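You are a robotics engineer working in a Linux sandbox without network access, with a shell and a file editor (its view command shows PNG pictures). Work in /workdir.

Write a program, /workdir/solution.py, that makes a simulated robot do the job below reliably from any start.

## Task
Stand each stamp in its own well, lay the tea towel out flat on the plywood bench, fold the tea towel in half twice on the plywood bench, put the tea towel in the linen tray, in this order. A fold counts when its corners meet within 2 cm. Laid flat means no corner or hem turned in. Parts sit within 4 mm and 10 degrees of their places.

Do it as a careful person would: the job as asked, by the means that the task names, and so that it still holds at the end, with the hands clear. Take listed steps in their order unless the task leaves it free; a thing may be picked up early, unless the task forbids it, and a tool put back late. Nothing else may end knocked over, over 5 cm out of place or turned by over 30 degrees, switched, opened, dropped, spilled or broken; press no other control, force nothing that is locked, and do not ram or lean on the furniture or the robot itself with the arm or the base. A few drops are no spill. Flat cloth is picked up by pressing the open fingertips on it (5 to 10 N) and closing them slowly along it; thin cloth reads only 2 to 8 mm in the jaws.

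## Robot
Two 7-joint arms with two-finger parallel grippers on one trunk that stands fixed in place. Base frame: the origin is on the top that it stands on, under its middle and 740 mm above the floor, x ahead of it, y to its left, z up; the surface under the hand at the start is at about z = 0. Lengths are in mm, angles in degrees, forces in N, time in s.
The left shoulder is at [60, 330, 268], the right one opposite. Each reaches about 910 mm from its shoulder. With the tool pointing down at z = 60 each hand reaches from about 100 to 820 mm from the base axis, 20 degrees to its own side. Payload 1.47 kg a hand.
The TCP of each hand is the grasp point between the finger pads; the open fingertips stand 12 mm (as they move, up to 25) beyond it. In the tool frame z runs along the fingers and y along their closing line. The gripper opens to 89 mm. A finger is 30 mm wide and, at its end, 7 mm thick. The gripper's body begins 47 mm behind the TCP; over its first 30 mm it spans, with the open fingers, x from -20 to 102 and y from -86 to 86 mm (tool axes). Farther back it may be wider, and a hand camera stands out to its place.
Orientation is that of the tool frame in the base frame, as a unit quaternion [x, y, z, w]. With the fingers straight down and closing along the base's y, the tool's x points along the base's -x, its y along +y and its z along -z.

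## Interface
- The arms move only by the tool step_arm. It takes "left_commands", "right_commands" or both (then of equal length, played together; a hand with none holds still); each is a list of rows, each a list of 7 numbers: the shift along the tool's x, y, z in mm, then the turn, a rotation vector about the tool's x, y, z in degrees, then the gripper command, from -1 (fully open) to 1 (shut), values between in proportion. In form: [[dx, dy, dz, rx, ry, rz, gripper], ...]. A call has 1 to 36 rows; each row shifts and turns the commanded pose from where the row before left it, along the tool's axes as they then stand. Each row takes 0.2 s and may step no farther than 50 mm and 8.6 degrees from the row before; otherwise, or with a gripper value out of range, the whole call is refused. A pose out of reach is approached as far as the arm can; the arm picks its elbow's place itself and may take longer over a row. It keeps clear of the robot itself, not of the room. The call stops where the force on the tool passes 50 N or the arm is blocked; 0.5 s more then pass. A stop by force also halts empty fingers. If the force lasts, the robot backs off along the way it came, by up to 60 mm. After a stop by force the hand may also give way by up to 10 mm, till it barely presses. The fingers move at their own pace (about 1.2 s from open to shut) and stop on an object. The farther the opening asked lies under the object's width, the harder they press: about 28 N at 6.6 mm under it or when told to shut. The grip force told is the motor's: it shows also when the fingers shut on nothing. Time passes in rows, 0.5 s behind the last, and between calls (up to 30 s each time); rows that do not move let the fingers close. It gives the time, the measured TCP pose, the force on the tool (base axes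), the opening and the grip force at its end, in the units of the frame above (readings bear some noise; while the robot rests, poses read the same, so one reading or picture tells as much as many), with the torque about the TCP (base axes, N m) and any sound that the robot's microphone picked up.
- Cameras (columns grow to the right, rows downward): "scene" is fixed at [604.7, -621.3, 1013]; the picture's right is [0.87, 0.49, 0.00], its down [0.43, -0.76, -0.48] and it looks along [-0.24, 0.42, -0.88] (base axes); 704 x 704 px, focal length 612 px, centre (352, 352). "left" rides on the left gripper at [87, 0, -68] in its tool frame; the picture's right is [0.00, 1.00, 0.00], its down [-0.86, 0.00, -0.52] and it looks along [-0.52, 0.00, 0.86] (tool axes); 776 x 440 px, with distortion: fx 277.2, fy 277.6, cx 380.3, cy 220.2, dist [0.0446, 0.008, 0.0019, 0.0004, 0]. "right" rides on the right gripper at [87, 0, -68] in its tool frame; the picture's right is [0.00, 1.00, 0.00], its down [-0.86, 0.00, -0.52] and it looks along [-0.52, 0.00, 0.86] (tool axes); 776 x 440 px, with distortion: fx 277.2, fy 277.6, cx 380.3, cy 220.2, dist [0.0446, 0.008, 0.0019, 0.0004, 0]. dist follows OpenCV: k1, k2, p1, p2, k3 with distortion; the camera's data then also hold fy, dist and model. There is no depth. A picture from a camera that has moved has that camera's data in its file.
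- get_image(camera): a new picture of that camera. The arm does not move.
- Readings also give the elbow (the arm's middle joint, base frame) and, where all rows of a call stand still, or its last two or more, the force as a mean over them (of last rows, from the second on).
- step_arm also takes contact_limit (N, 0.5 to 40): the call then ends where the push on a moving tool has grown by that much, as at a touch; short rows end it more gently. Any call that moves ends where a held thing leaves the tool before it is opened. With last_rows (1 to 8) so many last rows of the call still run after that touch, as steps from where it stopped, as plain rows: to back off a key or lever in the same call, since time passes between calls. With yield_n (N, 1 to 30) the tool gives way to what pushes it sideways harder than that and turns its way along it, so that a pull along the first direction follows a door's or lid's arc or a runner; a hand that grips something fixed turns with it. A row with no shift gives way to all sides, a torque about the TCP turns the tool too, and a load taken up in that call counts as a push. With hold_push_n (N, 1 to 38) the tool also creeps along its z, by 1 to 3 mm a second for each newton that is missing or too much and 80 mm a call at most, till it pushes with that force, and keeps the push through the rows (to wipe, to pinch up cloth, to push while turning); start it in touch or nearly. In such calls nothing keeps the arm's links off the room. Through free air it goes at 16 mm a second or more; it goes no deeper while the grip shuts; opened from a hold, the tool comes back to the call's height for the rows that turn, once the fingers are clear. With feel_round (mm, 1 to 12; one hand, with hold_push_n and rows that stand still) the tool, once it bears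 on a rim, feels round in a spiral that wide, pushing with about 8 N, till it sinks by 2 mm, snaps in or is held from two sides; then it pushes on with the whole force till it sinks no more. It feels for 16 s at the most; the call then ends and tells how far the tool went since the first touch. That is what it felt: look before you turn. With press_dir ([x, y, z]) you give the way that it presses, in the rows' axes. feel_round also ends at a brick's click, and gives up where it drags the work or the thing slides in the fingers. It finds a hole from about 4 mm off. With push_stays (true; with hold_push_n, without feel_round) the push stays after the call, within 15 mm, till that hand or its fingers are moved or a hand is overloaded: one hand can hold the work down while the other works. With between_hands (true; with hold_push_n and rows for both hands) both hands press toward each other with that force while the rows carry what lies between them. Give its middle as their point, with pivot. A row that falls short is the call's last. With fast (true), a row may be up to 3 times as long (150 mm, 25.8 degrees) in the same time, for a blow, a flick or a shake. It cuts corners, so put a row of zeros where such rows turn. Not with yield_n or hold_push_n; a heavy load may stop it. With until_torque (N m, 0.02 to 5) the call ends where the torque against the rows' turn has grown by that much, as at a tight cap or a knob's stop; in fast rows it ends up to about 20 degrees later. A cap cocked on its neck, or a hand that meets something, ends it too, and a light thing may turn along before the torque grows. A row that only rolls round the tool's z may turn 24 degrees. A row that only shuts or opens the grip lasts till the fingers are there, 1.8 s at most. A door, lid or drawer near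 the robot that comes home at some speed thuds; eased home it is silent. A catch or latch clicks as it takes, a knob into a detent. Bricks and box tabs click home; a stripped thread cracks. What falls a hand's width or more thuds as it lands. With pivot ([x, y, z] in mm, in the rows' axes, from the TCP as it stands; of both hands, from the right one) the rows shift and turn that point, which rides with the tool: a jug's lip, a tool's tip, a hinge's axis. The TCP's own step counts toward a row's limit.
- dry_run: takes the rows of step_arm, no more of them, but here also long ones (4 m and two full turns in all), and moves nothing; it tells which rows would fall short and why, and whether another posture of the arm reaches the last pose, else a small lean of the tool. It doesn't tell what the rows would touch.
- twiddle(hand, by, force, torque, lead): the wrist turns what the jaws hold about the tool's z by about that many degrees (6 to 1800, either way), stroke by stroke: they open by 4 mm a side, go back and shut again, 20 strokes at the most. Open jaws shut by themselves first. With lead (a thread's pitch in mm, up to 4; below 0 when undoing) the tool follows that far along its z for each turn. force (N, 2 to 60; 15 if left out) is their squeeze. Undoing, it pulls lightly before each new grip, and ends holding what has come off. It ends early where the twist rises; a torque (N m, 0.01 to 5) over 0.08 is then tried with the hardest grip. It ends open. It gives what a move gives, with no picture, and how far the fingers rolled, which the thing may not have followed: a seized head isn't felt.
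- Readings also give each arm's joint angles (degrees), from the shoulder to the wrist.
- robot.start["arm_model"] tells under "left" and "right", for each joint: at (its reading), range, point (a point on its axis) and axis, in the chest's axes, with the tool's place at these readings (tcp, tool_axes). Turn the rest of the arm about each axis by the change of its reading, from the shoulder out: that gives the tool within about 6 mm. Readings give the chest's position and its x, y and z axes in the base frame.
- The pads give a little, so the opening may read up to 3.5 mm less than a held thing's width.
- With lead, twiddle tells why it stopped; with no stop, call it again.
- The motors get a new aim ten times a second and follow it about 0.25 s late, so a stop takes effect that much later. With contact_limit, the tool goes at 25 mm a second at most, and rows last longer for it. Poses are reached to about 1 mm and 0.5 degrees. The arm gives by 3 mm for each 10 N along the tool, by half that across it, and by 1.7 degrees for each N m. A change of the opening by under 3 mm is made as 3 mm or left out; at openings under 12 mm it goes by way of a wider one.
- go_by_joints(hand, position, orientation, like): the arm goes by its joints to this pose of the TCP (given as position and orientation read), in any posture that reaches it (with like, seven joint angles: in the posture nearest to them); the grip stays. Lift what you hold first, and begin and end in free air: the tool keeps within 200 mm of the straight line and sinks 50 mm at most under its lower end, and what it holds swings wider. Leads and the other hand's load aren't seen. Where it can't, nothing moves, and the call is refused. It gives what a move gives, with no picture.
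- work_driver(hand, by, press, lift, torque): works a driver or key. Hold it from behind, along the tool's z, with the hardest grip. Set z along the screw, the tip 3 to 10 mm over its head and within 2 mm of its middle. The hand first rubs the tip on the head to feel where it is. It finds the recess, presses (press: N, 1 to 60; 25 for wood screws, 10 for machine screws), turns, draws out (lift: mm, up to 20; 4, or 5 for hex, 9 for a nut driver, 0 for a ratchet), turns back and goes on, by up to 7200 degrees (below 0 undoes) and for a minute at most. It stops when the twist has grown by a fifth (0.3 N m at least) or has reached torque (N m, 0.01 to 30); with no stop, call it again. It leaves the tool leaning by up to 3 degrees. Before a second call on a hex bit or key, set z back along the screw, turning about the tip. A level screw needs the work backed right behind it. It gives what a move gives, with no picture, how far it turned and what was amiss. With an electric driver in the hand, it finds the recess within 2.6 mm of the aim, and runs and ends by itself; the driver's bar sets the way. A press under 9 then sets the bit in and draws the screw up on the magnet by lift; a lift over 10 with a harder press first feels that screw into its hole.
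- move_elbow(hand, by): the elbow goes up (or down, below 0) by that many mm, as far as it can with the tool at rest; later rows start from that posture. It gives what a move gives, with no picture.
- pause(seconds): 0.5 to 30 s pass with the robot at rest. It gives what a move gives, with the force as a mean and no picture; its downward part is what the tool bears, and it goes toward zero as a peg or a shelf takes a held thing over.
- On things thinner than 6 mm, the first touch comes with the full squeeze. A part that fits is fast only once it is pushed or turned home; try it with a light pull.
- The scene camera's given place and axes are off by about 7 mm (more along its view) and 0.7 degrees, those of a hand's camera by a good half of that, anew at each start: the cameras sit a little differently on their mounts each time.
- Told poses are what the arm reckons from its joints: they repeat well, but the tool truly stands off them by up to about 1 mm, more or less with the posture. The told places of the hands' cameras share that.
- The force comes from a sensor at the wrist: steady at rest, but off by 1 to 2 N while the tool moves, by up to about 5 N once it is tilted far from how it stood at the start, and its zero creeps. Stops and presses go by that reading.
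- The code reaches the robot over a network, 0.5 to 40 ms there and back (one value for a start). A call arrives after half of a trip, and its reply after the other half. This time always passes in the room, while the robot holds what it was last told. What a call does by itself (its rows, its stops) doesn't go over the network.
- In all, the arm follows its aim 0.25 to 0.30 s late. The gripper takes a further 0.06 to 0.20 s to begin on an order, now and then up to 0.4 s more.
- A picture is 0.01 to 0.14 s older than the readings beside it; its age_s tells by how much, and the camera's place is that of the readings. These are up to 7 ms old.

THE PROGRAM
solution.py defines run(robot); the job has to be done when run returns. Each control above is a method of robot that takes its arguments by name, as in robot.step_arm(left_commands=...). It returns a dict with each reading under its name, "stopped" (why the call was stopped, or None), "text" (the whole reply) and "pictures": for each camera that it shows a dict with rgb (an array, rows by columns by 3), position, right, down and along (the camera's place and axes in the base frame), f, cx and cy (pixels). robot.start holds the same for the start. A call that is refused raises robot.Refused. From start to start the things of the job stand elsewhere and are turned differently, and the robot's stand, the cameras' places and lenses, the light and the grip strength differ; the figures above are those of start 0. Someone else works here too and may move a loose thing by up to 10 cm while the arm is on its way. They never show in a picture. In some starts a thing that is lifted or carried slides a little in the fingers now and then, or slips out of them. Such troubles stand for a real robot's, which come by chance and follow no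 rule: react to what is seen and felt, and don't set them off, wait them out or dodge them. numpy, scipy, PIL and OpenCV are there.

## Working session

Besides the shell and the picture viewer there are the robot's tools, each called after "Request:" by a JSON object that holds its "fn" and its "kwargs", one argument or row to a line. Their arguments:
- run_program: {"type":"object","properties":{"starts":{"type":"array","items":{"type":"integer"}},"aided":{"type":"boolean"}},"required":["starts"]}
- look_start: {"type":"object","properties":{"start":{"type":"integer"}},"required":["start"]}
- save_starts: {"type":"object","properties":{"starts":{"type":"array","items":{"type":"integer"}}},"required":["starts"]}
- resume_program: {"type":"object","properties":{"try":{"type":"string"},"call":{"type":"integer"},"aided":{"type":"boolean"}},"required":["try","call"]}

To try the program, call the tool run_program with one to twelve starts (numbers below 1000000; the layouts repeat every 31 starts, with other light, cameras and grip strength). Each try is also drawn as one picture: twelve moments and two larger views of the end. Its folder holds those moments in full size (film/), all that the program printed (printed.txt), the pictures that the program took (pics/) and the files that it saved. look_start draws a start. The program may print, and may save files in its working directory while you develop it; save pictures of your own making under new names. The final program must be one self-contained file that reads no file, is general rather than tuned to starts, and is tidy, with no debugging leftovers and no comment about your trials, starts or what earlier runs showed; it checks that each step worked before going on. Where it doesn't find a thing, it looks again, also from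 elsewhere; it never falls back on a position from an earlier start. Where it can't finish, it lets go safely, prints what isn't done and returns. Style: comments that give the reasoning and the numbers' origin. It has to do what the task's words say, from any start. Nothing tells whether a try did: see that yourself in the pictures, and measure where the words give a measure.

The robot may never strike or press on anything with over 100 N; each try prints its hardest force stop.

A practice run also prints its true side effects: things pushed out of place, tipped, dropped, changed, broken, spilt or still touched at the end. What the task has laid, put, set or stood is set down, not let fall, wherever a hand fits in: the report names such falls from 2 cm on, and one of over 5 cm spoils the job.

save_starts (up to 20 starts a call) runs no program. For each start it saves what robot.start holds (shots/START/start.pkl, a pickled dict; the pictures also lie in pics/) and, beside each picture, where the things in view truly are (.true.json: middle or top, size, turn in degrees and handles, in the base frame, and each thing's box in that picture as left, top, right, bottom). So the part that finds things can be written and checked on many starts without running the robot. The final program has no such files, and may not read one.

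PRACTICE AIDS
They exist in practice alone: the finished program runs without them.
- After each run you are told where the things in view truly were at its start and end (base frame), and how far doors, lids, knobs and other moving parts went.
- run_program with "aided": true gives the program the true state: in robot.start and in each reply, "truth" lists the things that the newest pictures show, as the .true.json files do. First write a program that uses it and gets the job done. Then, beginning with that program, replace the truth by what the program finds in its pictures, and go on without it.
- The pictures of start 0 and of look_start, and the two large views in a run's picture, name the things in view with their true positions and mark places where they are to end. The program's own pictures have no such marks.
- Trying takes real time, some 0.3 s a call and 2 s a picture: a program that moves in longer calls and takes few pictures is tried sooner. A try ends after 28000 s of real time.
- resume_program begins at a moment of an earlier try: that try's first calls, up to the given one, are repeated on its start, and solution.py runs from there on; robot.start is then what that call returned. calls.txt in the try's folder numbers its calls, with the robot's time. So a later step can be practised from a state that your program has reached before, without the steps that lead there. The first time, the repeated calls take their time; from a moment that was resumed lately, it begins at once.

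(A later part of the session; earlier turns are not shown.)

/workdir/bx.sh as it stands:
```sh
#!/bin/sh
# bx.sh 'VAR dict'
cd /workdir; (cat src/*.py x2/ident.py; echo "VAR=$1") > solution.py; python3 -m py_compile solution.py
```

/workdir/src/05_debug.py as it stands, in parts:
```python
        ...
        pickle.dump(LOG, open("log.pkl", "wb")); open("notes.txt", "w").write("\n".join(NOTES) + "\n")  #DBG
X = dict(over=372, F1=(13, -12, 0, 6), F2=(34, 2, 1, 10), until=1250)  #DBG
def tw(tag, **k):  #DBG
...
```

```bash
cd /workdir && cat src/80_job.py
```

```text
# ---------------------------------------------------------------- spreading and folding the towel

BOARD_ROOM, TRAY_ROOM = 195.0, 205.0  # what the turning towel and the leaning hands need beside the lane's middle
LEANING_REACH = 845.0                 # from the shoulder to the fingertips of a hand that leans in by 40 degrees
OVERHANG = {1: 31.0, 2: 34.0, 4: 38.0}  # by layers: with several, the shortest has to reach the jaws too
BITE = {1: 20.0, 2: 27.0, 4: 30.0}
SQUARE = 7.0                          # the slant, in mm over the towel's length, that a fold takes up unnoticed
# The hands' height, lean and roll on the way down in a fold: at the top, ..., for the check, ..., at the end.
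# They roll with the cloth, from hanging to lying.
FIRST_FOLD = [(204, 55, 80), (165, 55, 80), (105, 52, 88), (60, 45, 35), (24, 45, 8), (15, 45, 0)]
SECOND_FOLD = [(145, 55, 90), (110, 52, 100), (58, 47, 112), (26, 45, 126), (20, 45, 130)]


class Undone(Trouble):
    """The towel doesn't lie folded as it should, and has to be spread anew."""


class Hopeless(Trouble):
    """All that could be tried has been tried."""


class TowelJob:
    """Both hands spread the towel, fold it twice and lay it in the tray. Each step takes the end that faces
    the bench's front edge, in a lane between the stamp board and the tray."""

    def __init__(self, cloth, boxes):
        self.arms, self.cloth, self.boxes = cloth.arms, cloth, boxes
        corners = np.vstack([middle + turned(rectangle(*size), yaw) for middle, yaw, size in boxes])
        self.board_side, self.board_end = corners[:, 1].min(), corners[:, 0].max()
        self.tray, self.tray_shift, self.front, self.lane = None, 0.0, None, -50.0
        self.pattern, self.tugs, self.pulls = None, 0, 0

    def at(self, back, span):
        """Two places astride the lane, that far back from the front edge."""
        return pair_at([(self.front or self.board_end) - back, self.lane], 90, span)

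    # ---- looking

    def look_down(self, hand, point, yaw, height=480.0):
        """A picture from above a point; at 480 mm it takes in the whole towel."""
        self.cloth.park([one for one in SIDE if one != hand or self.arms.tip(hand)[2] < 250 or self.arms.wound(hand)])
        aim = pose([0, 0, height - 90], yaw, WIDE, 16)
        aim[:2] = point - 20 * heading(yaw) - (tool_axes(aim) @ CAMERA)[:2]
        self.arms.go({hand: [aim]})
        return self.arms.look(hand)

    def look(self, ahead=390.0, layers=1):
        """The towel, sought in the lane and then to either side of it."""
        seen, y = None, self.lane
        for step in (-150, 300, -150, 0):
            view = self.look_down(LEFT, np.array([ahead, np.clip(y, -230, 130)]), -270, 480 if layers == 1 else 430)
            tw("S" if layers == 1 else "F%d" % (layers // 2), mount=self.arms.mount[LEFT], top=0)  #DBG
            try:
                seen = Sighting(view, self.boxes, layers)
            except Trouble:
                y += step
                continue
            self.front = self.front or seen.front_edge(self.board_end + 10)
            if seen.trace(self.front, self.boxes + [self.tray]).whole or abs(seen.box[0][1] - y) < 15:
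                break
            y = seen.box[0][1]
        if seen is None:
            raise Undone("the tea towel wasn't found")
        return seen

    # ---- the tray

    def find_tray(self):
        place = np.array([400.0, -400.0]) if self.tray is None else self.tray[0]
        for shift in ([0, 0], [0, -120], [60, 100]):
            box, score = spot_tray(self.look_down(RIGHT, place + shift, -90), place + shift, 160)
            t = TRUTH.get("linen tray"); note("EXP tray", box[:2], round(score, 2), t and box[0] - (t.get("top") or t["centre"])[:2]); remember(tag="tray")  #DBG
            if score > 0.6:
                self.tray = box
                return
        raise Trouble("the linen tray wasn't found")

    def shift_tray(self, by):
        """Take the tray by its right wall, and slide it that far to the left."""
        middle, yaw, size = self.tray
        wall = middle + turned([0, 3 - size[1] / 2], yaw)
        hold = nearest(yaw, easy_yaw(RIGHT, wall), 180)
        grip, end = (tip_pose(RIGHT, at_height(wall + [0, y], TRAY_FLOOR + 7), hold, 32, level=True) for y in (0, by))
        self.cloth.hover({RIGHT: grip})
        if self.arms.move({RIGHT: [grip]}, 5.0, contact_limit=4):
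            raise Trouble("the fingers missed the tray's wall")
        self.arms.grip({RIGHT: 0.0})
        note("EXP wall", self.arms.width(RIGHT), by)  #DBG
        if self.arms.width(RIGHT) > 1:
            start = self.arms.tip(RIGHT)[1]
            self.arms.move({RIGHT: [changed(end, opening=0.0)]}, 5.0, contact_limit=12)
            self.tray_shift += self.arms.tip(RIGHT)[1] - start
        self.arms.grip({RIGHT: 32.0})
        self.arms.move({RIGHT: [changed(self.arms.pose(RIGHT), up=32)]}, 10.0)
        self.find_tray()

    def clear_lane(self):
        """Choose the lane. Where it is too narrow, the tray stands aside till it is needed."""
        self.find_tray()
        for _ in range(3):
            middle, yaw, size = self.tray
            least = (middle + turned(rectangle(*size), yaw))[:, 1].max() + TRAY_ROOM
            self.lane = min(max(least, -50), self.board_side - BOARD_ROOM)
            if least < self.lane + 8:
                return
            self.shift_tray(self.lane - least - 3)
        raise Trouble("there is no room to spread the tea towel")

    def place_tray(self, shift, slack):
        """Bring the tray to that far left of its own place."""
        for _ in range(3):
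            if abs(shift - self.tray_shift) > slack:
                self.shift_tray(shift - self.tray_shift)

    # ---- taking an end

    def take_end(self, seen, corners, layers):
        """Slide an end out over the front edge, and take it by its corners. Returns the motion of the towel."""
        width, outward = np.linalg.norm(corners[0] - corners[1]), turned(unit(corners[0] - corners[1]), -90)
        motion = sheet_through(corners, self.at(-OVERHANG[layers], width), 1)
        if layers == 1:  # a single layer can only be pulled, by both corners
            points = dict(zip(SIDE, pair_at(corners.mean(0) - 50 * outward, bearing(outward) + 90, width - 90)))
            yaw, opening = -180 - motion.yaw, 50.0
        else:
            points = {RIGHT: corners.mean(0) - 0.33 * seen.box[2][0] * outward}
            yaw, opening = -90 - motion.yaw, 80.0
        middle = np.mean(list(points.values()), 0)
        marks = seen.shapes[(seen.shapes[:, 3] > 0.6) & ((corners[0] - seen.shapes[:, :2]) @ outward < 310)]
        self.cloth.slide(points, yaw, opening, layers, [[*motion.point(middle) - middle, motion.yaw, 0]], marks)
        self.cloth.reach_out(motion.point(corners))
        marks = marks[motion.point(marks[:, :2])[:, 0] < self.front - 20]
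        fit = Fit(motion, marks, whole_shapes(self.arms.look(LEFT), layers))
        tw("out", mount=self.arms.mount[LEFT], marks=marks, motion=(motion.middle, motion.yaw))  #DBG
        if fit.count < 3:
            raise Trouble("the tea towel didn't slide to the edge")
        ends = fit.points(corners)
        note("EXP out", fit.count, len(marks), I(ends - motion.point(corners)), "true", I(near_true(self, ends) - ends))  #DBG
        if np.abs(ends - motion.point(corners))[:, 0].max() > 12:
            raise Trouble("the tea towel didn't slide to the edge")
        self.cloth.take_corners(self.front, ends[:, 1], BITE[layers])
        return fit.sheet

    def hang(self):
        """Lift the held hem till the towel hangs free in front of the bench. Returns the stations that draw it
        back on over the edge, which strips out a lower hem that would curl under, and the hands' span."""
        span, top = self.cloth.span() - 4, TOWEL[0] + 6
        self.cloth.carry([(self.cloth.tips(), 20, 55)] + [(self.at(back, span), *rest) for back, *rest in (
            (0, 90, 55, 40, -5), (30, 220, 60, 80, -10), (20, 340, 60, 80, -20), (0, top, 60, 80, -30),
            (-28, top, 60, 80, -35))], 30.0)
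        snap(self.arms, "hang", "scene"); c = own4(); d = lambda i, j: np.linalg.norm(c[i] - c[j]); say("EXP hang slant %.1f" % ((d(0, 2) - d(1, 3)) * 0.87))  #DBG
        return [(self.at(back, span), *rest) for back, *rest in (
            (-28, top, 60, 80, -35), (-28, top - 89, 60, 80, -30), (70, top - 124, 60, 80, -10), (180, 255, 55, 80, 5))], span

    # ---- spreading

    def turn_by_corners(self):
        """Lay the towel on its other face. It is let go on the slope, still taut, so the hem falls outward."""
        stations, span = self.hang()
        back = min(X["over"], self.front - 185)
        self.cloth.carry(stations + [(self.at(back - 100, span), 165, 50, 100, 22), (self.at(back, span), 80, 48, 130, 32)], 20.0)
        snap(self.arms, "low", "scene")  #DBG
        self.arms.step({hand: [changed(self.arms.pose(hand), opening=30)] * 4 for hand in SIDE})
        self.cloth.by_corners = False
        self.arms.go({hand: [changed(self.arms.pose(hand), back=45), changed(self.arms.pose(hand), back=45, up=70) + [25, 0, 0, 0, 0, 0, 0],
                             changed(corner_pose(hand, place, 200, 30, 40), opening=50)]
                      for hand, place in zip(SIDE, self.at(200, span + 60))}, 20.0)

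    def turn_by_ridges(self, length):
        """Lift two ridges till `length` mm of towel hang free, and draw it back on over the front edge."""
        tips, bar, span = self.cloth.tips(), self.cloth.bar, self.cloth.span()
        start, turn, top = tips.mean(0), nearest(90 - bar, 0), length + 10
        way = self.at(40, 0)[0] - start
        self.cloth.lead([(pair_at(start + way * gone, bar + turn * turning, span), z) for gone, turning, z in (
            (0, 0, 40), (0.1, 0.3, top * 0.35), (0.3, 0.65, top * 0.7), (0.6, 0.9, top * 0.92), (1, 1, top))], 30.0)
        self.cloth.lead([(self.at(40, 268), top)], 5.0, contact_limit=3)  # draws out the pleats between the hands
        span, end = self.cloth.span() - 6, min(length + 22, self.front - 170)
        self.cloth.lead([(self.at(back, span), z) for back, z in (
            (-30, top), (-30, top - 5), (-30, top - 75), (80, top - 130), (end - 130, 70), (end - 40, 16), (end, 6))])
        self.cloth.drop_ridges()

    def open_column(self, seen):
        """The two ends of a column near a short hem that lies open to view, and its number; or None.
        The second column is the better one: it leaves cloth on both sides of the fingers."""
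        shown, options = seen.shares.reshape(7, 5) > 0.5, []
        for column, beside in ((0, 1), (6, 5), (1, 2), (5, 4)):
            ends = seen.places[[5 * column, 5 * column + 4]]
            if (shown[[column, beside]][:, [0, 4]].all() and np.linalg.norm(ends[0] - ends[1]) > 175
                    and ends[:, 1].max() < self.board_side - 15 and ends[:, 0].max() < self.front - 20):
                score = shown[[column, beside]].sum() + ends[:, 0].mean() / 100 + 4 * (column in (1, 5))
                options.append((score, ends + np.outer([8, -8], unit(ends[0] - ends[1])), column))
        return max(options, key=lambda option: option[0])[1:] if options else None

    def tug(self, seen, fit):
        """Draw a corner toward where it belongs, seen from the smoothest part; that opens the pleats."""
        middle, options = seen.places[seen.known].mean(0), []
        for corner in rectangle(*TOWEL):
            cell = np.where(seen.shares > 0.4, np.linalg.norm(SPOTS - corner, axis=1), np.inf).argmin()
            place = seen.places[cell]
            pull = fit.sheet.point(SPOTS[cell]) - place if fit else 120 * unit(place - middle)
            hidden = (seen.shares[CELLS[:, 1] == CELLS[cell, 1]] < 0.5).sum()
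            options.append((min(np.linalg.norm(pull), 140) + 20 * hidden - np.linalg.norm(SPOTS[cell] - corner), place, pull))
        _, place, pull = sorted(options, key=lambda option: -option[0])[self.tugs // 2 % 4]
        if middle[0] > self.front - 130:  # a towel that doesn't open follows the tugs, and must not go over the edge
            place = min(seen.places[seen.known], key=lambda point: point[0])
            pull = np.array([-140, self.lane - middle[1]])
        self.tugs += 1
        end = np.clip(place + unit(pull) * np.clip(np.linalg.norm(pull), 70, 140),
                      [150, self.lane - 170], [self.front - 40, self.board_side - 25])
        hand = LEFT if place[1] > -150 else RIGHT
        yaw = nearest(bearing(pull) + 90, easy_yaw(hand, place), 180)
        self.cloth.take_ridges({hand: place}, {hand: yaw})
        self.arms.go({hand: [tip_pose(hand, at_height(place + (end - place) * gone, z), yaw, 0)
                             for gone, z in ((0, 30), (0.3, 80), (0.8, 70), (1, 14))]}, 20.0)
        self.cloth.drop_ridges()

    def draw_back(self, seen, fit):
        """Pull a smooth towel that sticks out over the front edge back onto the bench, by its near part."""
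        places = fit.places[(fit.places[:, 0] > 225) & (fit.places[:, 0] < max(fit.places[:, 0].min() + 85, 300))]
        if len(places) < 2 or np.ptp(places[:, 1]) < 200:
            return False
        by = np.clip(fit.points(rectangle(*TOWEL))[:, 0].max() - self.front + 22, 18, 80)
        note("EXP draw back", round(by))  #DBG
        self.cloth.slide({LEFT: places[places[:, 1].argmax()], RIGHT: places[places[:, 1].argmin()]},
                         -180, 50.0, 1, [[-by, 0, 0, 0]], seen.shapes)
        return True

    def square_up(self, seen, far, near):
        """Woven cloth keeps a slant that it was once pulled into, and then no fold brings its corners together.
        Drawing out the shorter diagonal takes the slant away. Returns whether that was needed."""
        diagonals = np.array([(far[0], near[1]), (near[0], far[1])])
        lengths = np.linalg.norm(diagonals[:, 0] - diagonals[:, 1], axis=1)
        slant = np.ptp(lengths) * np.linalg.norm(TOWEL) / (2 * TOWEL[1])
        c = own4(); d = lambda i, j: np.linalg.norm(c[i] - c[j]); say("EXP slant %.1f true %.1f" % (slant, (d(0, 2) - d(1, 3)) * 0.87), I([d(0, 1), d(2, 3), d(0, 3), d(1, 2)]), self.arms.now["time"])  #DBG
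        if slant < SQUARE or self.pulls > 2:
            return False
        ends = diagonals[lengths.argmin()]
        way = unit(ends[0] - ends[1])
        # The pads stand 48 mm inside the corners, or as far as the hand needs to keep clear of the robot.
        points = {hand: end - SIDE[hand] * way * max(48, (165 - end[0]) / abs(way[0])) for hand, end in zip(SIDE, ends)}
        # The wrists give by 7 mm; then each mm takes 2 mm of slant away, of which a few come back.
        self.cloth.slide(points, None, 30.0, 1, [[0, 0, 0, 9 + 0.55 * min(slant, 28)]], seen.shapes)
        self.pulls += 1
        return True

    def spread(self):
        """Work on the towel till it lies flat and square. Returns the sighting that shows it so, and its far corners."""
        self.clear_lane()
        for _ in range(16):
            seen = self.look()
            fit = search(PRINT, seen.shapes)
            t = TRUTH.get("tea towel"); say("flat?", round(seen.flatness(), 1), fit and fit.count, seen.overhangs, t and t["lies_open"], I(arcs(self)[:, 0]), self.arms.now["time"])  #DBG
            if seen.overhangs and fit and fit.count > 14 and self.draw_back(seen, fit):
                continue
            column = max((0, 6), key=lambda c: np.mean([*seen.places[seen.known & (abs(CELLS[:, 0] - c) < 2), 0], 0]))
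            far = seen.hem(column)
            if far is not None and np.subtract(*far)[1] > 200 and np.linalg.norm(np.subtract(*far)) > TOWEL[1] - 25:
                if seen.flatness() > FLAT:
                    self.take_end(seen, far, 1)
                    self.turn_by_corners()
                elif not self.square_up(seen, far, seen.hem(6 - column)):
                    self.pattern = Pattern(seen, far, seen.hem(6 - column))
                    order(self, far, seen.hem(6 - column))  #DBG
                    return seen, far
            elif self.open_column(seen):
                ends, column = self.open_column(seen)
                self.cloth.take_ridges(*share_out(ends, self.at(380, 0)[0]), seen.shapes)
                self.turn_by_ridges(TOWEL[0] / 2 + abs(SPOTS[5 * column, 0]) + 4)
            elif self.tugs < 10:
                self.tug(seen, fit)
            else:
                break
        raise Hopeless("the tea towel couldn't be laid flat")

    # ---- folding

    def lay_over(self, guess, lying, held, stations, layers):
        """Lay the held end on the lying one: ahead in the first fold, back in the second. Each end is given as
        its two corners and the marks next to it; `guess` is about where the lying one is.

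        The hands come down a roof's slope, so that the part in the air hangs straight and pulls at nothing.
        Where the corners land is settled early, when the fold forms; the hands can change little at the end.
        So the print is checked half-way down, and if the fold isn't right, they go up and form it anew."""
        span, (lead, aim, follow, last) = self.cloth.span(), X["F%d" % layers]
        for again in (3, 2, 1, 0):
            fit = Fit(guess, lying[1], whole_shapes(self.arms.look(LEFT), layers))
            tw("apex", mount=self.arms.mount[LEFT])  #DBG
            if fit.count < 3:
                raise Undone("the tea towel shifted while it was folded")
            guess, corners = fit.sheet, fit.points(lying[0])
            across = unit(corners[0] - corners[1])
            onward, ends = turned(across, -90 if layers == 1 else 90), pair_at(corners.mean(0), bearing(across), span)
            note("EXP apex", fit.count, I(corners - [self.front, 0]), "true", I(near_true(self, corners, 1) - corners))  #DBG
            way = [(ends - onward * (z - lead + more), z, *angles) for (z, *angles), more in zip(stations, (28, 0, 0))]
            self.cloth.carry(way, 14.0)
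            shapes = whole_shapes(self.arms.look(LEFT), layers + 2)
            tw("check", mount=self.arms.mount[LEFT])  #DBG
            own, places = pairs_of(sheet_through(held[0], corners, 1), held[1], shapes, 40)
            over = np.mean((places - sheet_through(held[0], corners, 1).point(own)) @ onward) if len(own) > 1 else aim
            o2 = overshoot(sheet_through(held[0], corners, 1), held, shapes, onward); say("EXP lay", round(lead), "over", round(over), o2 is not None and I(o2), overshoot.more, self.arms.now["time"])  #DBG
            if abs(over - aim) < 5 or not again:
                break
            self.cloth.carry(way[::-1], 14.0)
            lead = np.clip(lead + aim - over, -10, 55)
        # The lifted hem springs on as it lies down.
        self.cloth.carry(way[2:] + [(ends - onward * (max(z - lead, last) - follow * over), z, *angles)
                                    for z, *angles in stations[3:]], 12.0)
        snap(self.arms, "laid", "scene"); note("EXP laid", gaps())  #DBG
        self.cloth.drop_corners(20 + 2 * layers)
        snap(self.arms, "folded", "scene"); report(self, "F%d" % layers, onward, across)  #DBG

    def fold_once(self):
        """The towel is hung up by its far hem and drawn back on till half of it lies; then that hem goes ahead."""
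        seen, far = self.spread()
        self.take_end(seen, far, 1)
        stations, span = self.hang()
        self.cloth.carry(stations + [(self.at(340, span), 170, 50, 80, 25)], 20.0)
        self.cloth.carry([(self.at(340, span), 170, 50, 80, 25), (self.at(275, span), 196, 55, 80, 8),
                          (self.at(236, span), *FIRST_FOLD[0])], 15.0)
        pattern = self.pattern
        self.lay_over(sheet_through(pattern.near, self.at(20, TOWEL[1]), -1), (pattern.near, pattern.part((-3, -2), (-2, 2))),
                      (pattern.far, pattern.part((1, 1), (-2, 2))), FIRST_FOLD, 1)

    def upper_marks(self, layers):
        """The marks that lie on top after one fold, or after two."""
        return self.pattern.part((1, 3), (-2, 2)) if layers == 2 else self.pattern.part((-3, -1), (-2, -1))

    def set_square(self, layers):
        """Turn the folded towel, clear of the front edge, till the end to be taken faces that edge.
        Returns a sighting of it there, and the fit of its upper layer."""
        middle, yaw, back = (TOWEL * [0.25, 0], 90, 205) if layers == 2 else (TOWEL / -4, 180, 150)
        place, marks = self.at(back, 0)[0], self.upper_marks(layers)
        for _ in range(4):
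            seen = self.look(place[0], layers)
            fit = search(marks, seen.shapes, (1,))
            if fit is None or fit.count < 0.6 * len(marks):
                raise Undone("the tea towel doesn't lie folded")
            point, turn = fit.sheet.point(middle), nearest(yaw - fit.sheet.yaw, 0)
            if abs(turn) < 15 and not seen.overhangs and np.abs(point - place).max() < 30:
                return seen, fit
            # The two fingertips stand along the longer side, or the cloth wrinkles round them.
            self.cloth.slide({RIGHT: point}, nearest(-90 - turn, easy_yaw(RIGHT, place) - turn / 2, 180), 80.0, layers,
                             [[*place - point, 0, 0]] + [[0, 0, turn / 2, 0]] * 2, seen.shapes)
        raise Trouble("the tea towel couldn't be turned")

    def fold_again(self):
        """After a quarter turn the first fold lies to the right, and the far end goes back onto the near one."""
        seen, fit = self.set_square(2)
        pattern, far, near = self.pattern, seen.box_end(1), seen.box_end(-1)
        uppers = fit.points(pattern.far[::-1])
        say("EXP F1seen", I(seen.box[2]), "upper-outline", I(uppers - [far[0], near[0]]), "lengths", I(np.linalg.norm(uppers - [far[1], near[1]], axis=1)), I(np.linalg.norm(pattern.far - pattern.near, axis=1)[::-1] / 2))  #DBG
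        # Both ends are counted from the first fold; then the corners, which may differ, meet on average.
        far[0] = far[1] + unit(far[0] - far[1]) * TOWEL[0] / 2
        shift = [(fit.sheet.own(near[1]) - pattern.sides[0])[0], 0]
        lying = np.array([pattern.far[0], pattern.sides[0]]) + shift
        # The towel is narrower now, and the left elbow will swing out toward the wall.
        self.lane = np.clip(self.board_side - 235, self.lane - 40, self.lane)
        motion = self.take_end(seen, far, 2)
        span = self.cloth.span() - 3
        self.cloth.carry([(self.cloth.tips(), 20, 55), (self.at(-10, span), 60, 55, 30), (self.at(25, span), 105, 55, 65),
                          (self.at(88, span), *SECOND_FOLD[0])], 15.0)
        guess = Sheet(motion.point(fit.sheet.middle) + [15, 0], fit.sheet.yaw + motion.yaw, 1)
        self.lay_over(guess, (lying, pattern.part((1, 3), (1, 2))),
                      (np.array([pattern.near[1], pattern.sides[1]]), pattern.part((-3, -1), (-1, -1))), X.get("second", SECOND_FOLD), 2)

    # ---- into the tray

    def put_in_tray(self):
        """The packet hangs from its open end, so its layers can't slip apart. Its lower end is set
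        into the near end of the tray, and the rest is laid along it."""
        seen, _ = self.set_square(4)
        say("EXP F2seen", I(seen.box[2]), gaps())  #DBG
        length = TOWEL[0] / 2 - 9
        top, end = length + TRAY_RIM + 18, length - 115
        self.find_tray()
        x, y = self.tray[0] + turned([end, 56], self.tray[1]) - SHOULDER[LEFT]  # where the left hand has to go
        self.place_tray(max(0, self.tray_shift - y - np.sqrt(LEANING_REACH ** 2 - x ** 2)), 8)
        self.take_end(seen, seen.box_end(1), 4)
        tips, span = self.cloth.tips(), self.cloth.span() - 2

        def over(ahead, z, lean, roll, tilt=None):
            middle, yaw, _ = self.tray
            tilt = 25 * ramp(middle[0] + ahead, 330, 200) if tilt is None else tilt  # room for the elbows
            return pair_at(middle + turned([ahead, 8], yaw), yaw + 90, span), z, lean, roll, tilt, yaw

        above = over(-118, top, 50, 60)
        self.cloth.carry([(tips, 20, 55), (tips - [25, 0], 70, 55, 24), (tips - [85, 0], 150, 55, 48),
                          (tips - [130, 0], top, 55, 60), above], 22.0)
        box, score = spot_tray(self.arms.look(LEFT), self.tray[0], 130)  # it may have been moved meanwhile
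        tw("overtray", mount=self.arms.mount[LEFT], tray=self.tray); note("EXP overtray", box[0] - self.tray[0], round(score, 2))  #DBG
        if score > 0.45 and np.linalg.norm(box[0] - self.tray[0]) > 12:
            self.tray = box
            self.cloth.carry([above, over(-118, top, 50, 60)], 15.0)
        stretch = -20 * ramp(np.linalg.norm(over(end, 0, 0, 0)[0][0] - SHOULDER[LEFT]), 740, LEANING_REACH)
        self.cloth.carry([over(-112, length + 12, 50, 60), over(-85, length - 12, 50, 60), over(end - 130, length * 0.66, 50, 60),
                          over(end - 60, 70, 45, 30, stretch * 0.7), over(end - 12, 32, 40, 0, stretch)], 14.0)
        self.cloth.carry([over(end, 15, 40, 0, stretch)], 5.0, contact_limit=4)
        snap(self.arms, "laid", "scene"); note("EXP laid", gaps())  #DBG
        self.cloth.drop_corners(26)

    def check_tray(self):
        """The packet's print has to lie smooth, and so that the packet is within the tray's walls."""
        view = self.look_down(RIGHT, self.tray[0], -90, 400)
        tw("T", top=0, tray=self.tray); report(self, "T", heading(self.tray[1]), heading(self.tray[1] + 90))  #DBG
        self.tray = spot_tray(view, self.tray[0], 130)[0]
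        fit = search(self.upper_marks(4), whole_shapes(view, 4 + TRAY_FLOOR / LAYER), (1,))
        say("EXP in tray", fit and fit.count, fit and box_distance(fit.sheet.point(rectangle(*TOWEL / 2) - TOWEL / 4), self.tray))  #DBG
        if fit is None or box_distance(fit.sheet.point(rectangle(*TOWEL / 2) - TOWEL / 4), self.tray).max() > 0:
            raise Hopeless("the tea towel doesn't lie well in the tray")

    def run(self):
        """Returns what isn't done, or None. The tray goes back to its place either way."""
        steps, done, fault = [self.fold_once, self.fold_again, self.put_in_tray, self.check_tray], 0, None
        for _ in range(7):
            try:
                while done < len(steps):
                    steps[done]()
                    done += 1
                fault = None
                break
            except Trouble as trouble:
                say("TROUBLE", done, str(trouble)[:120], self.arms.now["time"]); snap(self.arms, "trouble", "scene")  #DBG
                fault = str(trouble)
                done *= not isinstance(trouble, Undone)
                self.cloth.give_up_hold(self.at(290, 0)[0])
                if isinstance(trouble, Hopeless):
                    break
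        for _ in range(3):
            try:
                if abs(self.tray_shift) > 25:
                    self.find_tray()
                    self.place_tray(0, 25)
                return fault
            except Trouble:
                self.cloth.give_up_hold(None)
        return fault or "the tray isn't back in its place"
```

```bash
cd /workdir && cat src/75_cloth.py src/50_arms.py
```

```text
# ---------------------------------------------------------------- the hands on cloth

SIDE = {LEFT: 1, RIGHT: -1}
PARKED = {LEFT: pose([400, 220, 300], -240, WIDE), RIGHT: pose([380, -430, 380], -200, WIDE)}


def pair_at(middle, deg, span):
    return middle + np.outer([0.5, -0.5], span * heading(deg))


def corner_pose(hand, place, z, lean, roll=0.0, tilt=0.0, turn=0.0):
    """A shut hand that leans in from its own side, to hold a corner by its two faces. At roll 0 one finger
    lies above the other; at roll 90 the cloth hangs straight down from them. The tilt swings the hand's
    top ahead, and the turn is about the vertical."""
    yaw = -180 - SIDE[hand] * roll
    axes = (spin([0, 0, turn]) @ spin([0, tilt, 0]) @ spin([-SIDE[hand] * lean, 0, 0])
            @ tool_axes(pose([0, 0, 0], yaw, 0)))
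    return pose_of(at_height(place, z) - TIP * axes[:, 2], axes, yaw + turn, 0.0)


def opened(p, opening):
    """A leaning pose at another opening, with the lower fingertip still where it was."""
    axes = tool_axes(p)
    shift = [0, np.sign(axes[2, 1]) * (opening - p[6]) / 2, finger_length(p[6]) - finger_length(opening)]
    return changed(p + [*axes @ shift, 0, 0, 0, 0], opening=opening)


def share_out(pair, end):
    """Which hand takes which of two points, with which yaw, so that they can go on to lie side by side
    round `end`. The cameras face away from each other, unless there is room for one between the hands."""
    span, options = np.linalg.norm(pair[0] - pair[1]), []
    for left, right in (pair, pair[::-1]):
        points, bar = {LEFT: left, RIGHT: right}, bearing(left - right)
        turn = nearest(90 - bar, 0)
        for inward in (None, LEFT, RIGHT) if span > 215 else (None,):
            cost, yaws = abs(turn) / 60 + max(abs(turn) - 125, 0) + 0.2 * bool(inward), {}
            for hand, point in points.items():
                first, last = easy_yaw(hand, point), easy_yaw(hand, end + [0, SIDE[hand] * span / 2])
                yaws[hand] = nearest(bar + 180 * ((hand == LEFT) != (hand == inward)), (first + last - turn) / 2)
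                wrist = max(abs(yaws[hand] - first), abs(yaws[hand] + turn - last))
                lean = tip_pose(hand, at_height(point, 0.0), yaws[hand], 0, level=True)[4]
                cost += max(wrist - 155, 0) + wrist / 200 + abs(lean) / 8
            options.append((cost, points, yaws))
    return min(options, key=lambda option: option[0])[1:]


class Cloth:
    """Three ways to move cloth: slide it under open fingertips, pinch up a ridge of it, or take two corners
    by their faces. Only the last leaves the hems as they are, and it needs them to stick out over an edge."""

    def __init__(self, arms):
        self.arms, self.yaws, self.bar, self.by_corners = arms, {}, 0.0, False

    def tips(self):
        return np.array([self.arms.tip(hand)[:2] for hand in SIDE])

    def span(self):
        return np.linalg.norm(np.subtract(*self.tips()))

    @staticmethod
    def way_up(hand, start):
        """Poses that lead off the cloth, then up and away from the robot, where the elbows have room."""
        x, y, z = changed(start, back=-TIP)[:3]
        return [changed(start, up=30 * (z < 30))] + [
            tip_pose(hand, np.array([max(x, ahead), y, max(z, height)]), start[3], start[6])
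            for ahead, height in ((200, 90), (360, 190))]

    def park(self, hands):
        """Out of the way; one after the other where one stands ahead of the other. A long way to the left would
        take the elbow to the wall, so that is gone by the joints."""
        hands = [hand for hand in hands if np.abs(self.arms.pose(hand) - PARKED[hand])[:6].max() > 10]
        ways = {hand: self.way_up(hand, self.arms.pose(hand)) + [PARKED[hand]] for hand in hands}
        long = [hand for hand in hands if self.arms.wound(hand)
                or hand == LEFT and ((PARKED[hand] - ways[hand][0])[[1, 3]] * [1 / 6, -1]).max() > 65]
        if len(hands) > 1 and not long and np.subtract(*self.tips())[1] > 180:
            return self.arms.go(ways)
        for hand in sorted(hands, key=lambda one: -ways[one][0][0] - 60 * (one in long)):
            if hand in long:
                self.arms.go({hand: [changed(ways[hand][0], z=max(ways[hand][0][2], 180))] if self.arms.wound(hand)
                             else ways[hand][:-1]})
                self.arms.unwind(hand, PARKED[hand])
                ways[hand] = [PARKED[hand]]
            self.arms.go({hand: ways[hand]})

    def hover(self, grips):
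        """Bring the hands to 30 mm above these poses, the one nearer to the robot first."""
        self.park([hand for hand in SIDE if hand not in grips or len(grips) > 1])
        for hand in sorted(grips, key=lambda one: grips[one][0]):
            self.arms.go({hand: self.way_up(hand, grips[hand])[::-1]})
            self.arms.raise_elbow(hand)

    def has_moved(self, hand, marks, layers):
        """Whether most shapes in a hovering hand's view are no longer where they were last seen."""
        shapes = whole_shapes(self.arms.look(hand), layers)
        stayed, near = (len(pairs_of(Sheet([0, 0], 0, 1), marks, shapes, reach)[0]) for reach in (16, 80))
        tw("hover", marks=marks, layers=layers, mount=self.arms.mount[hand]); note("EXP hover", stayed, near, len(shapes))  #DBG
        return stayed < near / 2 and near > 2

    def press(self, grips, force):
        self.arms.move({hand: [changed(grip, up=2)] for hand, grip in grips.items()}, 6.0, contact_limit=force - 1)
        self.arms.step({hand: [self.arms.pose(hand)] * 4 for hand in grips}, hold_push_n=force)

    def check_hold(self, hands):
        note("EXP hold", [self.arms.width(hand) for hand in hands])  #DBG
        if min(self.arms.width(hand) for hand in hands) < 1.0:  # one layer reads 1.5 mm at the least
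            raise Trouble("the fingers didn't get hold of the tea towel")

    # ---- sliding

    def slide(self, points, yaw, opening, layers, legs, marks):
        """Press on the cloth and slide it, by legs of a shift, a turn about the points' middle and a pull apart.
        Cloth holds to the pads better than to the wood, so 5 N do. Without a yaw each hand takes its easiest."""
        middle = np.mean(list(points.values()), 0)

        def poses(motion):
            return {hand: tip_pose(
                hand, at_height(middle + motion[:2] + turned(point - middle + motion[3] / 2 * unit(point - middle), motion[2]),
                                layers * LAYER + finger_length(opening) - TIP - 2),
                easy_yaw(hand, point) if yaw is None else yaw + motion[2], opening, level=True) for hand, point in points.items()}

        done = np.zeros(4)
        grips = poses(done)
        self.hover(grips)
        if self.has_moved(next(iter(points)), marks, layers):
            raise Trouble("the tea towel is no longer where it was")
        self.press(grips, 5)
        deeper = {hand: self.arms.pose(hand)[2] - grips[hand][2] for hand in points}
        for leg in np.array(legs, float):
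            rows = int(np.clip(max(np.linalg.norm(leg[:2]) / 6, abs(leg[2]) / 5, leg[3] / 2), 2, 32))
            stations = [poses(done + leg * min(row / rows, 1)) for row in range(1, rows + 3)]
            ended = self.arms.step({hand: [changed(station[hand], up=deeper[hand]) for station in stations]
                                    for hand in points}, hold_push_n=5)
            if ended:
                raise Trouble(ended)
            done += leg
            for hand in points:
                deeper[hand] = self.arms.pose(hand)[2] - stations[-1][hand][2]
                if leg[2]:
                    self.arms.raise_elbow(hand)
        self.arms.move({hand: [changed(self.arms.pose(hand), up=32)] for hand in points}, 10.0)

    # ---- by ridges

    def take_ridges(self, points, yaws, marks=None):
        """Gather 45 mm of cloth into a ridge, pressing with 7 N; that works anywhere on the towel."""
        grips = {hand: tip_pose(hand, at_height(points[hand], 0.0), yaws[hand], 45, level=True) for hand in points}
        self.hover(grips)
        if marks is not None: self.has_moved(LEFT, marks, 1)  #DBG
        self.press(grips, 7)
        self.yaws, self.bar = dict(yaws), bearing(np.subtract(*self.tips()))
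        self.arms.grip({hand: 0.0 for hand in points}, hold_push_n=7)
        self.check_hold(points)

    def lead(self, stations, step=20.0, **options):
        """Lead two ridges through stations of both places and a height. The hands turn with the line between them."""
        paths = {hand: [] for hand in SIDE}
        for places, z in stations:
            turn = nearest(bearing(places[0] - places[1]) - self.bar, 0)
            self.bar += turn
            for hand, place in zip(SIDE, places):
                self.yaws[hand] += turn
                paths[hand].append(tip_pose(hand, at_height(place, z), self.yaws[hand], 0.0))
        if options:
            self.arms.move(paths, step, **options)
        else:
            self.arms.go(paths, step)

    def drop_ridges(self):
        self.arms.step({hand: [changed(self.arms.pose(hand), opening=opening) for opening in (10, 20, 30, 30, 30)]
                        for hand in self.yaws})
        self.arms.move({hand: [changed(self.arms.pose(hand), up=30)] for hand in self.yaws}, 10.0)
        self.yaws = {}

    # ---- by corners

    def reach_out(self, corners):
        """Hands above and outside two corners. From there the cameras look back at the towel."""
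        self.arms.go({hand: [changed(self.arms.pose(hand), z=max(self.arms.pose(hand)[2], 130)),
                             tip_pose(hand, at_height(corner + [-50, 70 * SIDE[hand]], 130.0), -180, 75, [0, 25 * SIDE[hand]])]
                      for hand, corner in zip(SIDE, corners)}, 30.0)

    def take_corners(self, front, sides, bite):
        """The open jaws go down beside two corners that stick out over the bench's edge, then in round them.
        A corner that droops hangs 11 mm from the bench's face, so the lower finger passes at 5 mm, with the hand
        turned to keep its body clear. From 46 mm down it scoops the corner up, and the upper one shuts on it."""
        def through(*stations):
            return {hand: [opened(corner_pose(hand, [front + ahead, y + SIDE[hand] * out], z, 55, turn=-SIDE[hand] * turn),
                                  opening) for ahead, out, z, turn, opening in stations] for hand, y in zip(SIDE, sides)}

        for near in (20, 24, 28):
            self.arms.go(through((near + 4, 20, 45, 8, 75)), 30.0)
            if not self.arms.move(through((near, 20, 10, 8, 75), (near, 20, -46, 8, 75)), 12.0, contact_limit=6):
                break
            say("EXP met", near, self.arms.now["stopped"], self.tips(), self.arms.tip(LEFT)[2])  #DBG
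        else:
            raise Trouble("a hand met the bench on its way to a corner")
        self.arms.go(through((near, -bite, -46, 8, 75)), 8.0)
        self.arms.move(through((near + 1, -bite, -12, 7, 45), (near + 3, -bite, -2, 3, 22),
                               (near + 5, -bite, 0, 0, 12), (near + 5, -bite, 0, 0, 0)), 4.0)
        self.arms.grip({hand: 0.0 for hand in SIDE})
        self.by_corners = True
        snap(self.arms, "held", "scene"); jaws(self.arms)  #DBG
        self.check_hold(SIDE)

    def carry(self, stations, step, **options):
        """Carry two corners through stations of both places, then the height and angles of corner_pose."""
        rows = np.array([[*np.ravel(places), *rest, 0, 0, 0][:9] for places, *rest in stations], float)
        rows = np.vstack([rows[:1]] + [np.linspace(a, b, int(np.abs(b - a)[5:].sum() / 20) + 2)[1:]
                                       for a, b in zip(rows, rows[1:])])
        for hand in SIDE:
            self.arms.raise_elbow(hand)
        ended = self.arms.move({hand: [corner_pose(hand, row[2 * i:2 * i + 2], *row[4:]) for row in rows]
                                for i, hand in enumerate(SIDE)}, step, **options)
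        if ended and not options:
            raise Trouble(ended)
        self.check_hold(SIDE)

    def drop_corners(self, opening):
        """Lift the upper fingers, and draw the hands off along their own length, so that nothing is dragged."""
        self.arms.step({hand: [opened(changed(self.arms.pose(hand), opening=3), opening)] * 4 for hand in SIDE})
        self.by_corners = False
        self.arms.move({hand: [changed(self.arms.pose(hand), back=44)] for hand in SIDE}, 6.0)
        for hand in SIDE:
            self.arms.raise_elbow(hand)
        self.arms.move({hand: [changed(self.arms.pose(hand), up=70)] for hand in SIDE}, 20.0)

    # ---- after a mishap

    def give_up_hold(self, place):
        """Lower what is still held onto the bench round a place, open, and rise. A towel that hangs by one
        corner is 100 mm longer, so it first goes higher, to clear the front edge."""
        hands = list(SIDE) if self.by_corners else list(self.yaws)
        tips = np.array([self.arms.tip(hand) for hand in hands])
        if place is not None and any(self.arms.width(hand) > 1 for hand in hands) and tips[:, 2].max() > 55:
            top, ends = tips[:, 2].max(), tips[:, :2] - tips[:, :2].mean(0) + place
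            top = min(top + 100, 530) if top > 250 else top
            for places, z in ((tips[:, :2], top), (ends + [130, 0], top), (ends + [60, 0], top / 2), (ends, 35)):
                self.arms.move({hand: [corner_pose(hand, point, z, 50, 80, -25 * ramp(z, 250, 450)) if self.by_corners
                                       else tip_pose(hand, at_height(point, z), self.arms.pose(hand)[3], 0.0)]
                                for hand, point in zip(hands, places)}, 20.0)
        if hands:
            self.arms.grip({hand: 40.0 for hand in hands})
        self.yaws, self.by_corners = {}, False
        low = [hand for hand in SIDE if self.arms.tip(hand)[2] < 100]
        if low:
            self.arms.move({hand: [changed(self.arms.pose(hand), back=44),
                                   changed(self.arms.pose(hand), back=44, up=70)] for hand in low}, 15.0)


# ---------------------------------------------------------------- the arms

LEFT, RIGHT = "left", "right"
SHOULDER = {LEFT: np.array([60.0, 330.0]), RIGHT: np.array([60.0, -330.0])}
SHOULDER_HEIGHT = 268.0
WRIST, WRIST_OFFSET = 247.0, 76.0  # the wrist's bend lies that far behind the TCP and beside the tool's axis
DOWN = np.diag([-1.0, 1.0, -1.0])  # the tool's axes with the fingers straight down, at yaw 0
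WIDE = 89.0                        # the gripper's full opening
TIP = 24.5                         # from the TCP to the ends of nearly shut fingers
CAMERA = np.array([87.0, 0.0, -68.0])  # the hand camera in the tool's axes


class Trouble(Exception):
    """A step didn't go as planned. The caller looks again and tries anew."""


def pose(point, yaw, opening, pitch=0.0, roll=0.0):
    """A hand's pose as seven numbers that can be interpolated. The camera looks along the yaw's
    heading from behind the fingers; a pitch above 0 leans the hand over with the camera on top."""
    return np.array([*point, yaw, pitch, roll, opening], float)


def tool_axes(p):
    return Rotation.from_euler("ZYX", p[3:6], degrees=True).as_matrix() @ DOWN


def pose_of(position, axes, about_yaw, opening):
    yaw, pitch, roll = Rotation.from_matrix(axes @ DOWN).as_euler("ZYX", degrees=True)
    return pose(position, nearest(yaw, about_yaw), opening, pitch, roll)


def changed(p, z=None, opening=None, up=0.0, back=0.0):
    """A pose at another height or opening, raised, or drawn back along the fingers."""
    p = p.copy()
    p[:3] += np.array([0, 0, up]) - back * tool_axes(p)[:, 2]
    p[2] = p[2] if z is None else z
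    p[6] = p[6] if opening is None else opening
    return p


def finger_length(opening):
    """From the TCP to the fingertips, which swing on an arc as they close."""
    return 12 + (TIP - 11.5) * np.sqrt(max(1 - (opening / WIDE) ** 2, 0))


def easy_yaw(hand, point):
    """The yaw at which the wrist is in the middle of its 175 degrees to either side."""
    return bearing(np.asarray(point)[:2] - SHOULDER[hand]) - 180


def tip_pose(hand, tip, yaw, opening, lean=(0.0, 0.0), level=False):
    """The pose with the fingertips at a point. The hand's top leans by `lean` (degrees toward x and y), and
    by as much more as the arm needs: upper arm and forearm make 649 mm, the elbow folds no tighter than
    to 245 mm, and with a high wrist nearer than 300 mm it would stick out behind, at the wall.
    With `level` the hand only leans so that both fingertips stay equally high."""
    away = tip[:2] - SHOULDER[hand]
    toward = heading(yaw) if level else unit(away) if np.linalg.norm(away) > 450 else heading(0)
    for more in sorted(range(-40, 41), key=abs):
        axes = spin(np.cross([0, 0, 1], [*lean + more * toward, 0])) @ tool_axes(pose([0, 0, 0], yaw, 0))
        wrist = tip - (TIP + WRIST) * axes[:, 2] - [*SHOULDER[hand], SHOULDER_HEIGHT]
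        along = wrist @ axes[:, 2]
        stretch = np.hypot(np.sqrt(wrist @ wrist - along ** 2) - WRIST_OFFSET, along)
        if np.hypot(*wrist[:2]) > 245 + 55 * ramp(wrist[2], 0, 180) and stretch < 635:
            break
    return pose_of(tip - TIP * axes[:, 2] + [0, 0, 15 * abs(axes[2, 0])], axes, yaw, opening)


class Arms:
    """Both arms, moved by poses. step_arm counts from the pose last commanded, and its readings
    scatter by 0.3 mm, so that pose is kept here and only drawn a little toward each reading."""

    def __init__(self, robot):
        self.robot, self.now = robot, robot.start
        self.mount = {hand: np.zeros(6) for hand in SHOULDER}
        self.poses = {hand: self.reading(hand, self.width(hand)) for hand in SHOULDER}

    def width(self, hand):
        return self.now[hand + "_gripper_width"]

    def force(self, hand):
        return np.array(self.now[hand + "_force"], float)

    def pose(self, hand):
        return self.poses[hand].copy()

    def tip(self, hand):
        return changed(self.pose(hand), back=-TIP)[:3]

    def reading(self, hand, opening):
        """The measured pose, with the yaw counted on through full turns as the wrist has it."""
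        position = self.now[hand + "_position"]
        wrist = self.now[hand + "_joint angles"][6] * (1 if hand == LEFT else -1)
        axes = Rotation.from_quat(self.now[hand + "_orientation"]).as_matrix()
        return pose_of(position, axes, easy_yaw(hand, position) + wrist, opening)

    def step(self, paths, **options):
        """One call of step_arm. Returns None on arrival, or else why it ended early."""
        self.now = self.robot.step_arm(
            **{hand + "_commands": self.rows(hand, path) for hand, path in paths.items()}, **options)
        ended, pressing = self.now["stopped"], "hold_push_n" in options
        for hand, path in paths.items():
            off = self.reading(hand, path[-1][6]) - path[-1]
            off[3] = off[3] if abs(off[3]) < 270 else nearest(off[3], 0)
            if not (ended or pressing) and (np.linalg.norm(off[:3]) > 8 or np.abs(off[3:6]).max() > 5):
                ended = "the %s arm fell short" % hand
            self.poses[hand] = path[-1] + off * (1.0 if ended or pressing else 0.25)
        trace(self, paths)  #DBG
        return ended

    def rows(self, hand, poses):
        here = self.pose(hand)
        position, axes, rows = here[:3], tool_axes(here), []
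        for p in poses:
            shift = (p[:3] - position) @ axes
            turn = Rotation.from_matrix(axes.T @ tool_axes(p)).as_rotvec(degrees=True)
            shift *= 49.5 / max(49.5, np.linalg.norm(shift))
            turn *= 8.55 / max(8.55, np.linalg.norm(turn))
            rows.append(np.round([*shift, *turn, np.clip(1 - 2 * p[6] / WIDE, -1, 1)], 4).tolist())
            position, axes = position + axes @ shift, axes @ spin(turn)
        return rows

    def between(self, paths, step):
        """Rows of all these hands' poses, up to `step` mm and a row's turn apart."""
        points = np.array([[self.pose(hand), *path] for hand, path in paths.items()]).swapaxes(0, 1)
        poses = []
        for start, change in zip(points, np.diff(points, axis=0)):
            rows = int(np.ceil(max(1, np.linalg.norm(change[:, :3], axis=1).max() / step,
                                   np.abs(change[:, 3:6]).sum(1).max() / 8.4) - 1e-6))
            poses += [start + change * (row + 1) / rows for row in range(rows)]
        return np.array(poses)

    def move(self, paths, step=45.0, **options):
        """Take one hand or both through lists of poses, at up to `step` mm a row.
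        Returns None on arrival, or else why the move ended early."""
        poses = self.between(paths, step)
        for first in range(0, len(poses), 35):
            part = poses[first:first + 35]
            if not options:
                part = np.concatenate([part, part[-1:]])  # a row of rest lets the late arm catch up
            ended = self.step({hand: part[:, i] for i, hand in enumerate(paths)}, **options)
            if ended and not self.now["stopped"]:  # an arm that only lagged gets there with a second call
                note("     short", self.now["text"][:200].replace("\n", " "))  #DBG
                here = np.array([self.pose(hand) for hand in paths])
                part = part[np.abs(part - here)[..., :6].sum((1, 2)).argmin():]
                ended = self.step({hand: part[:, i] for i, hand in enumerate(paths)}, **options)
            if ended:
                return ended
        return None

    def raise_elbow(self, hand):
        """As the wrist turns, the elbow drifts sideways, toward the walls. At its highest it is back in line."""
        here = self.pose(hand)
        reach = (here[:3] - WRIST * tool_axes(here)[:, 2])[:2] - SHOULDER[hand]
        elbow = self.now[hand + "_elbow"][:2] - SHOULDER[hand]
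        aside = turned(elbow, -bearing(reach))[1]
        if abs(aside) > 50 or hand == LEFT and min(aside, elbow[1]) > 18:  # the nearest wall is on the left
            before = self.now[hand + "_elbow"]  #DBG
            self.now = self.robot.move_elbow(hand=hand, by=150)
            note("     elbow", hand, int(aside), before, self.now[hand + "_elbow"], self.reading(hand, here[6]) - here, self.now["time"])  #DBG

    def wound(self, hand):
        """An elbow that has swung round the shoulder leaves the first and third joints turned against each other."""
        return abs(self.now[hand + "_joint angles"][2]) > 55

    def unwind(self, hand, aim):
        """Go by the joints to an upright pose, in the posture that has the elbow above the shoulder."""
        easy, sign = easy_yaw(hand, aim), 1 if hand == LEFT else -1
        try:
            self.now = self.robot.go_by_joints(
                hand=hand, position=aim[:3].tolist(), orientation=Rotation.from_matrix(tool_axes(aim)).as_quat().tolist(),
                like=[-sign * (easy + 180), -10, 0, 120, 0, 70, sign * (aim[3] - easy)])
        except self.robot.Refused as refusal:
            say("EXP refused", refusal)  #DBG
            return
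        self.poses[hand] = self.reading(hand, self.pose(hand)[6])
        note("EXP unwound", hand, self.now[hand + "_joint angles"]); trace(self, [hand])  #DBG

    def go(self, paths, step=45.0):
        """A move through free air, which has to arrive. The elbow drifts by 1 mm for each degree of a turn
        or each 6 mm sideways, so a long move is made in parts."""
        poses = self.between(paths, step)
        swing = np.cumsum((np.abs(np.diff(poses, axis=0, prepend=poses[:1])) * [0, 1 / 6, 0, 1, 0, 0, 0]).max((1, 2)))
        parts = int(swing[-1] // (65 if LEFT in paths else 110)) + 1
        for part in np.split(poses, np.searchsorted(swing, swing[-1] * np.arange(1, parts) / parts)):
            for i, hand in enumerate(paths):
                if np.abs(part[:, i] - self.pose(hand))[:, :4].max() > 50:
                    self.raise_elbow(hand)
            stopped = self.move({hand: part[:, i] for i, hand in enumerate(paths)}, step)
            if stopped:
                raise Trouble(stopped)

    def grip(self, openings, **options):
        """Move only the fingers; such a row lasts till they are there."""
        self.step({hand: [changed(self.pose(hand), opening=opening)] for hand, opening in openings.items()},
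                  **options)

    def travel(self, hand, aim, height):
        """Up to a height that clears everything, across, and down to a pose."""
        here = self.pose(hand)
        self.go({hand: [changed(here, z=max(here[2], height)), changed(aim, z=max(aim[2], height)), aim]})

    def look(self, hand):
        """A picture of the hand's camera, in which the places of its own fingers are known."""
        view = View(self.robot.get_image(camera=hand)["pictures"][hand], self.mount[hand])
        here, half = self.pose(hand), self.width(hand) / 2
        tip = finger_length(2 * half)
        for side in (-1, 1):
            finger = [[x, side * y, z] for x in (-15, 15) for y, z in
                      ((half, tip), (half + 9, tip), (half, -30), (half + 30, -30))]
            view.cover(here[:3] + finger @ tool_axes(here).T)
        return view
```

```bash
cd /workdir && cat x2/ident.py | cut -c1-300; python3 - <<'E'
import pickle,json,glob,os
print(sorted(os.listdir('shots'),key=lambda s:int(s) if s.isdigit() else 0))
E
ls runs | tail -30
```

```text
IDENT={3: [401, 231, 1017, -207, 912], 39: [389, 252, 1029, -99, 926], 23: [349, 179, 933, 74, 915], 33: [356, 296, 916, -531, 750], 8: [383, 260, 1053, 54, 892], 5: [465, 357, 1419, -312, 1543], 17: [417, 201, 398, -921, 790], 35: [384, 259, 1372, 170, 1568], 26: [471, 399, 1056, -300, 829], 27: [4
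def ident(robot): return min(IDENT,key=lambda s:np.abs(np.array(IDENT[s])-(list(robot.start["left_position"])[:2]+list(robot.start["pictures"]["scene"]["position"]))).sum())
['0', '1', '2', '3', '4', '5', '6', '7', '8', '9', '10', '11', '12', '13', '14', '15', '16', '17', '18', '19', '20', '21', '22', '23', '24', '25', '26', '27', '28', '29', '30', '31', '32', '33', '34', '35', '36', '37', '38', '39', '49', '53', '57', '61']
027_start22
027_start26
027_start30
027_start31
027_start32
027_start36
027_start49
027_start5
027_start57
028_start0
028_start1
028_start18
028_start22
028_start26
028_start30
028_start31
028_start32
028_start36
028_start49
028_start5
028_start57
029_start0
029_start1
029_start12
029_start2
029_start20
029_start27
029_start3
029_start7
030_start2
```

```bash
cd /workdir && ./bx.sh "{6:{},12:dict(F1=(23,-2,1,10)),18:dict(second=[(145,55,90),(110,52,100),(58,47,112),(24,45,137),(18,45,142)]),3:dict(F1=(23,-2,1,10),second=[(145,55,90),(110,52,100),(58,47,112),(24,45,137),(18,45,142)]),7:{},10:dict(F1=(23,-2,1,10)),22:{},27:dict(F1=(23,-2,1,10)),4:dict(second=[(145,55,90),(110,52,100),(58,47,112),(24,45,137),(18,45,142)]),8:dict(F1=(23,-2,1,10),second=[(145,55,90),(110,52,100),(58,47,112),(24,45,137),(18,45,142)]),11:{},29:dict(F1=(23,-2,1,10))}" && sed -i 's/until=1250/until=1300/' src/05_debug.py solution.py && tail -c 600 solution.py
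```

```text
:np.abs(np.array(IDENT[s])-(list(robot.start["left_position"])[:2]+list(robot.start["pictures"]["scene"]["position"]))).sum())
VAR={6:{},12:dict(F1=(23,-2,1,10)),18:dict(second=[(145,55,90),(110,52,100),(58,47,112),(24,45,137),(18,45,142)]),3:dict(F1=(23,-2,1,10),second=[(145,55,90),(110,52,100),(58,47,112),(24,45,137),(18,45,142)]),7:{},10:dict(F1=(23,-2,1,10)),22:{},27:dict(F1=(23,-2,1,10)),4:dict(second=[(145,55,90),(110,52,100),(58,47,112),(24,45,137),(18,45,142)]),8:dict(F1=(23,-2,1,10),second=[(145,55,90),(110,52,100),(58,47,112),(24,45,137),(18,45,142)]),11:{},29:dict(F1=(23,-2,1,10))}
```

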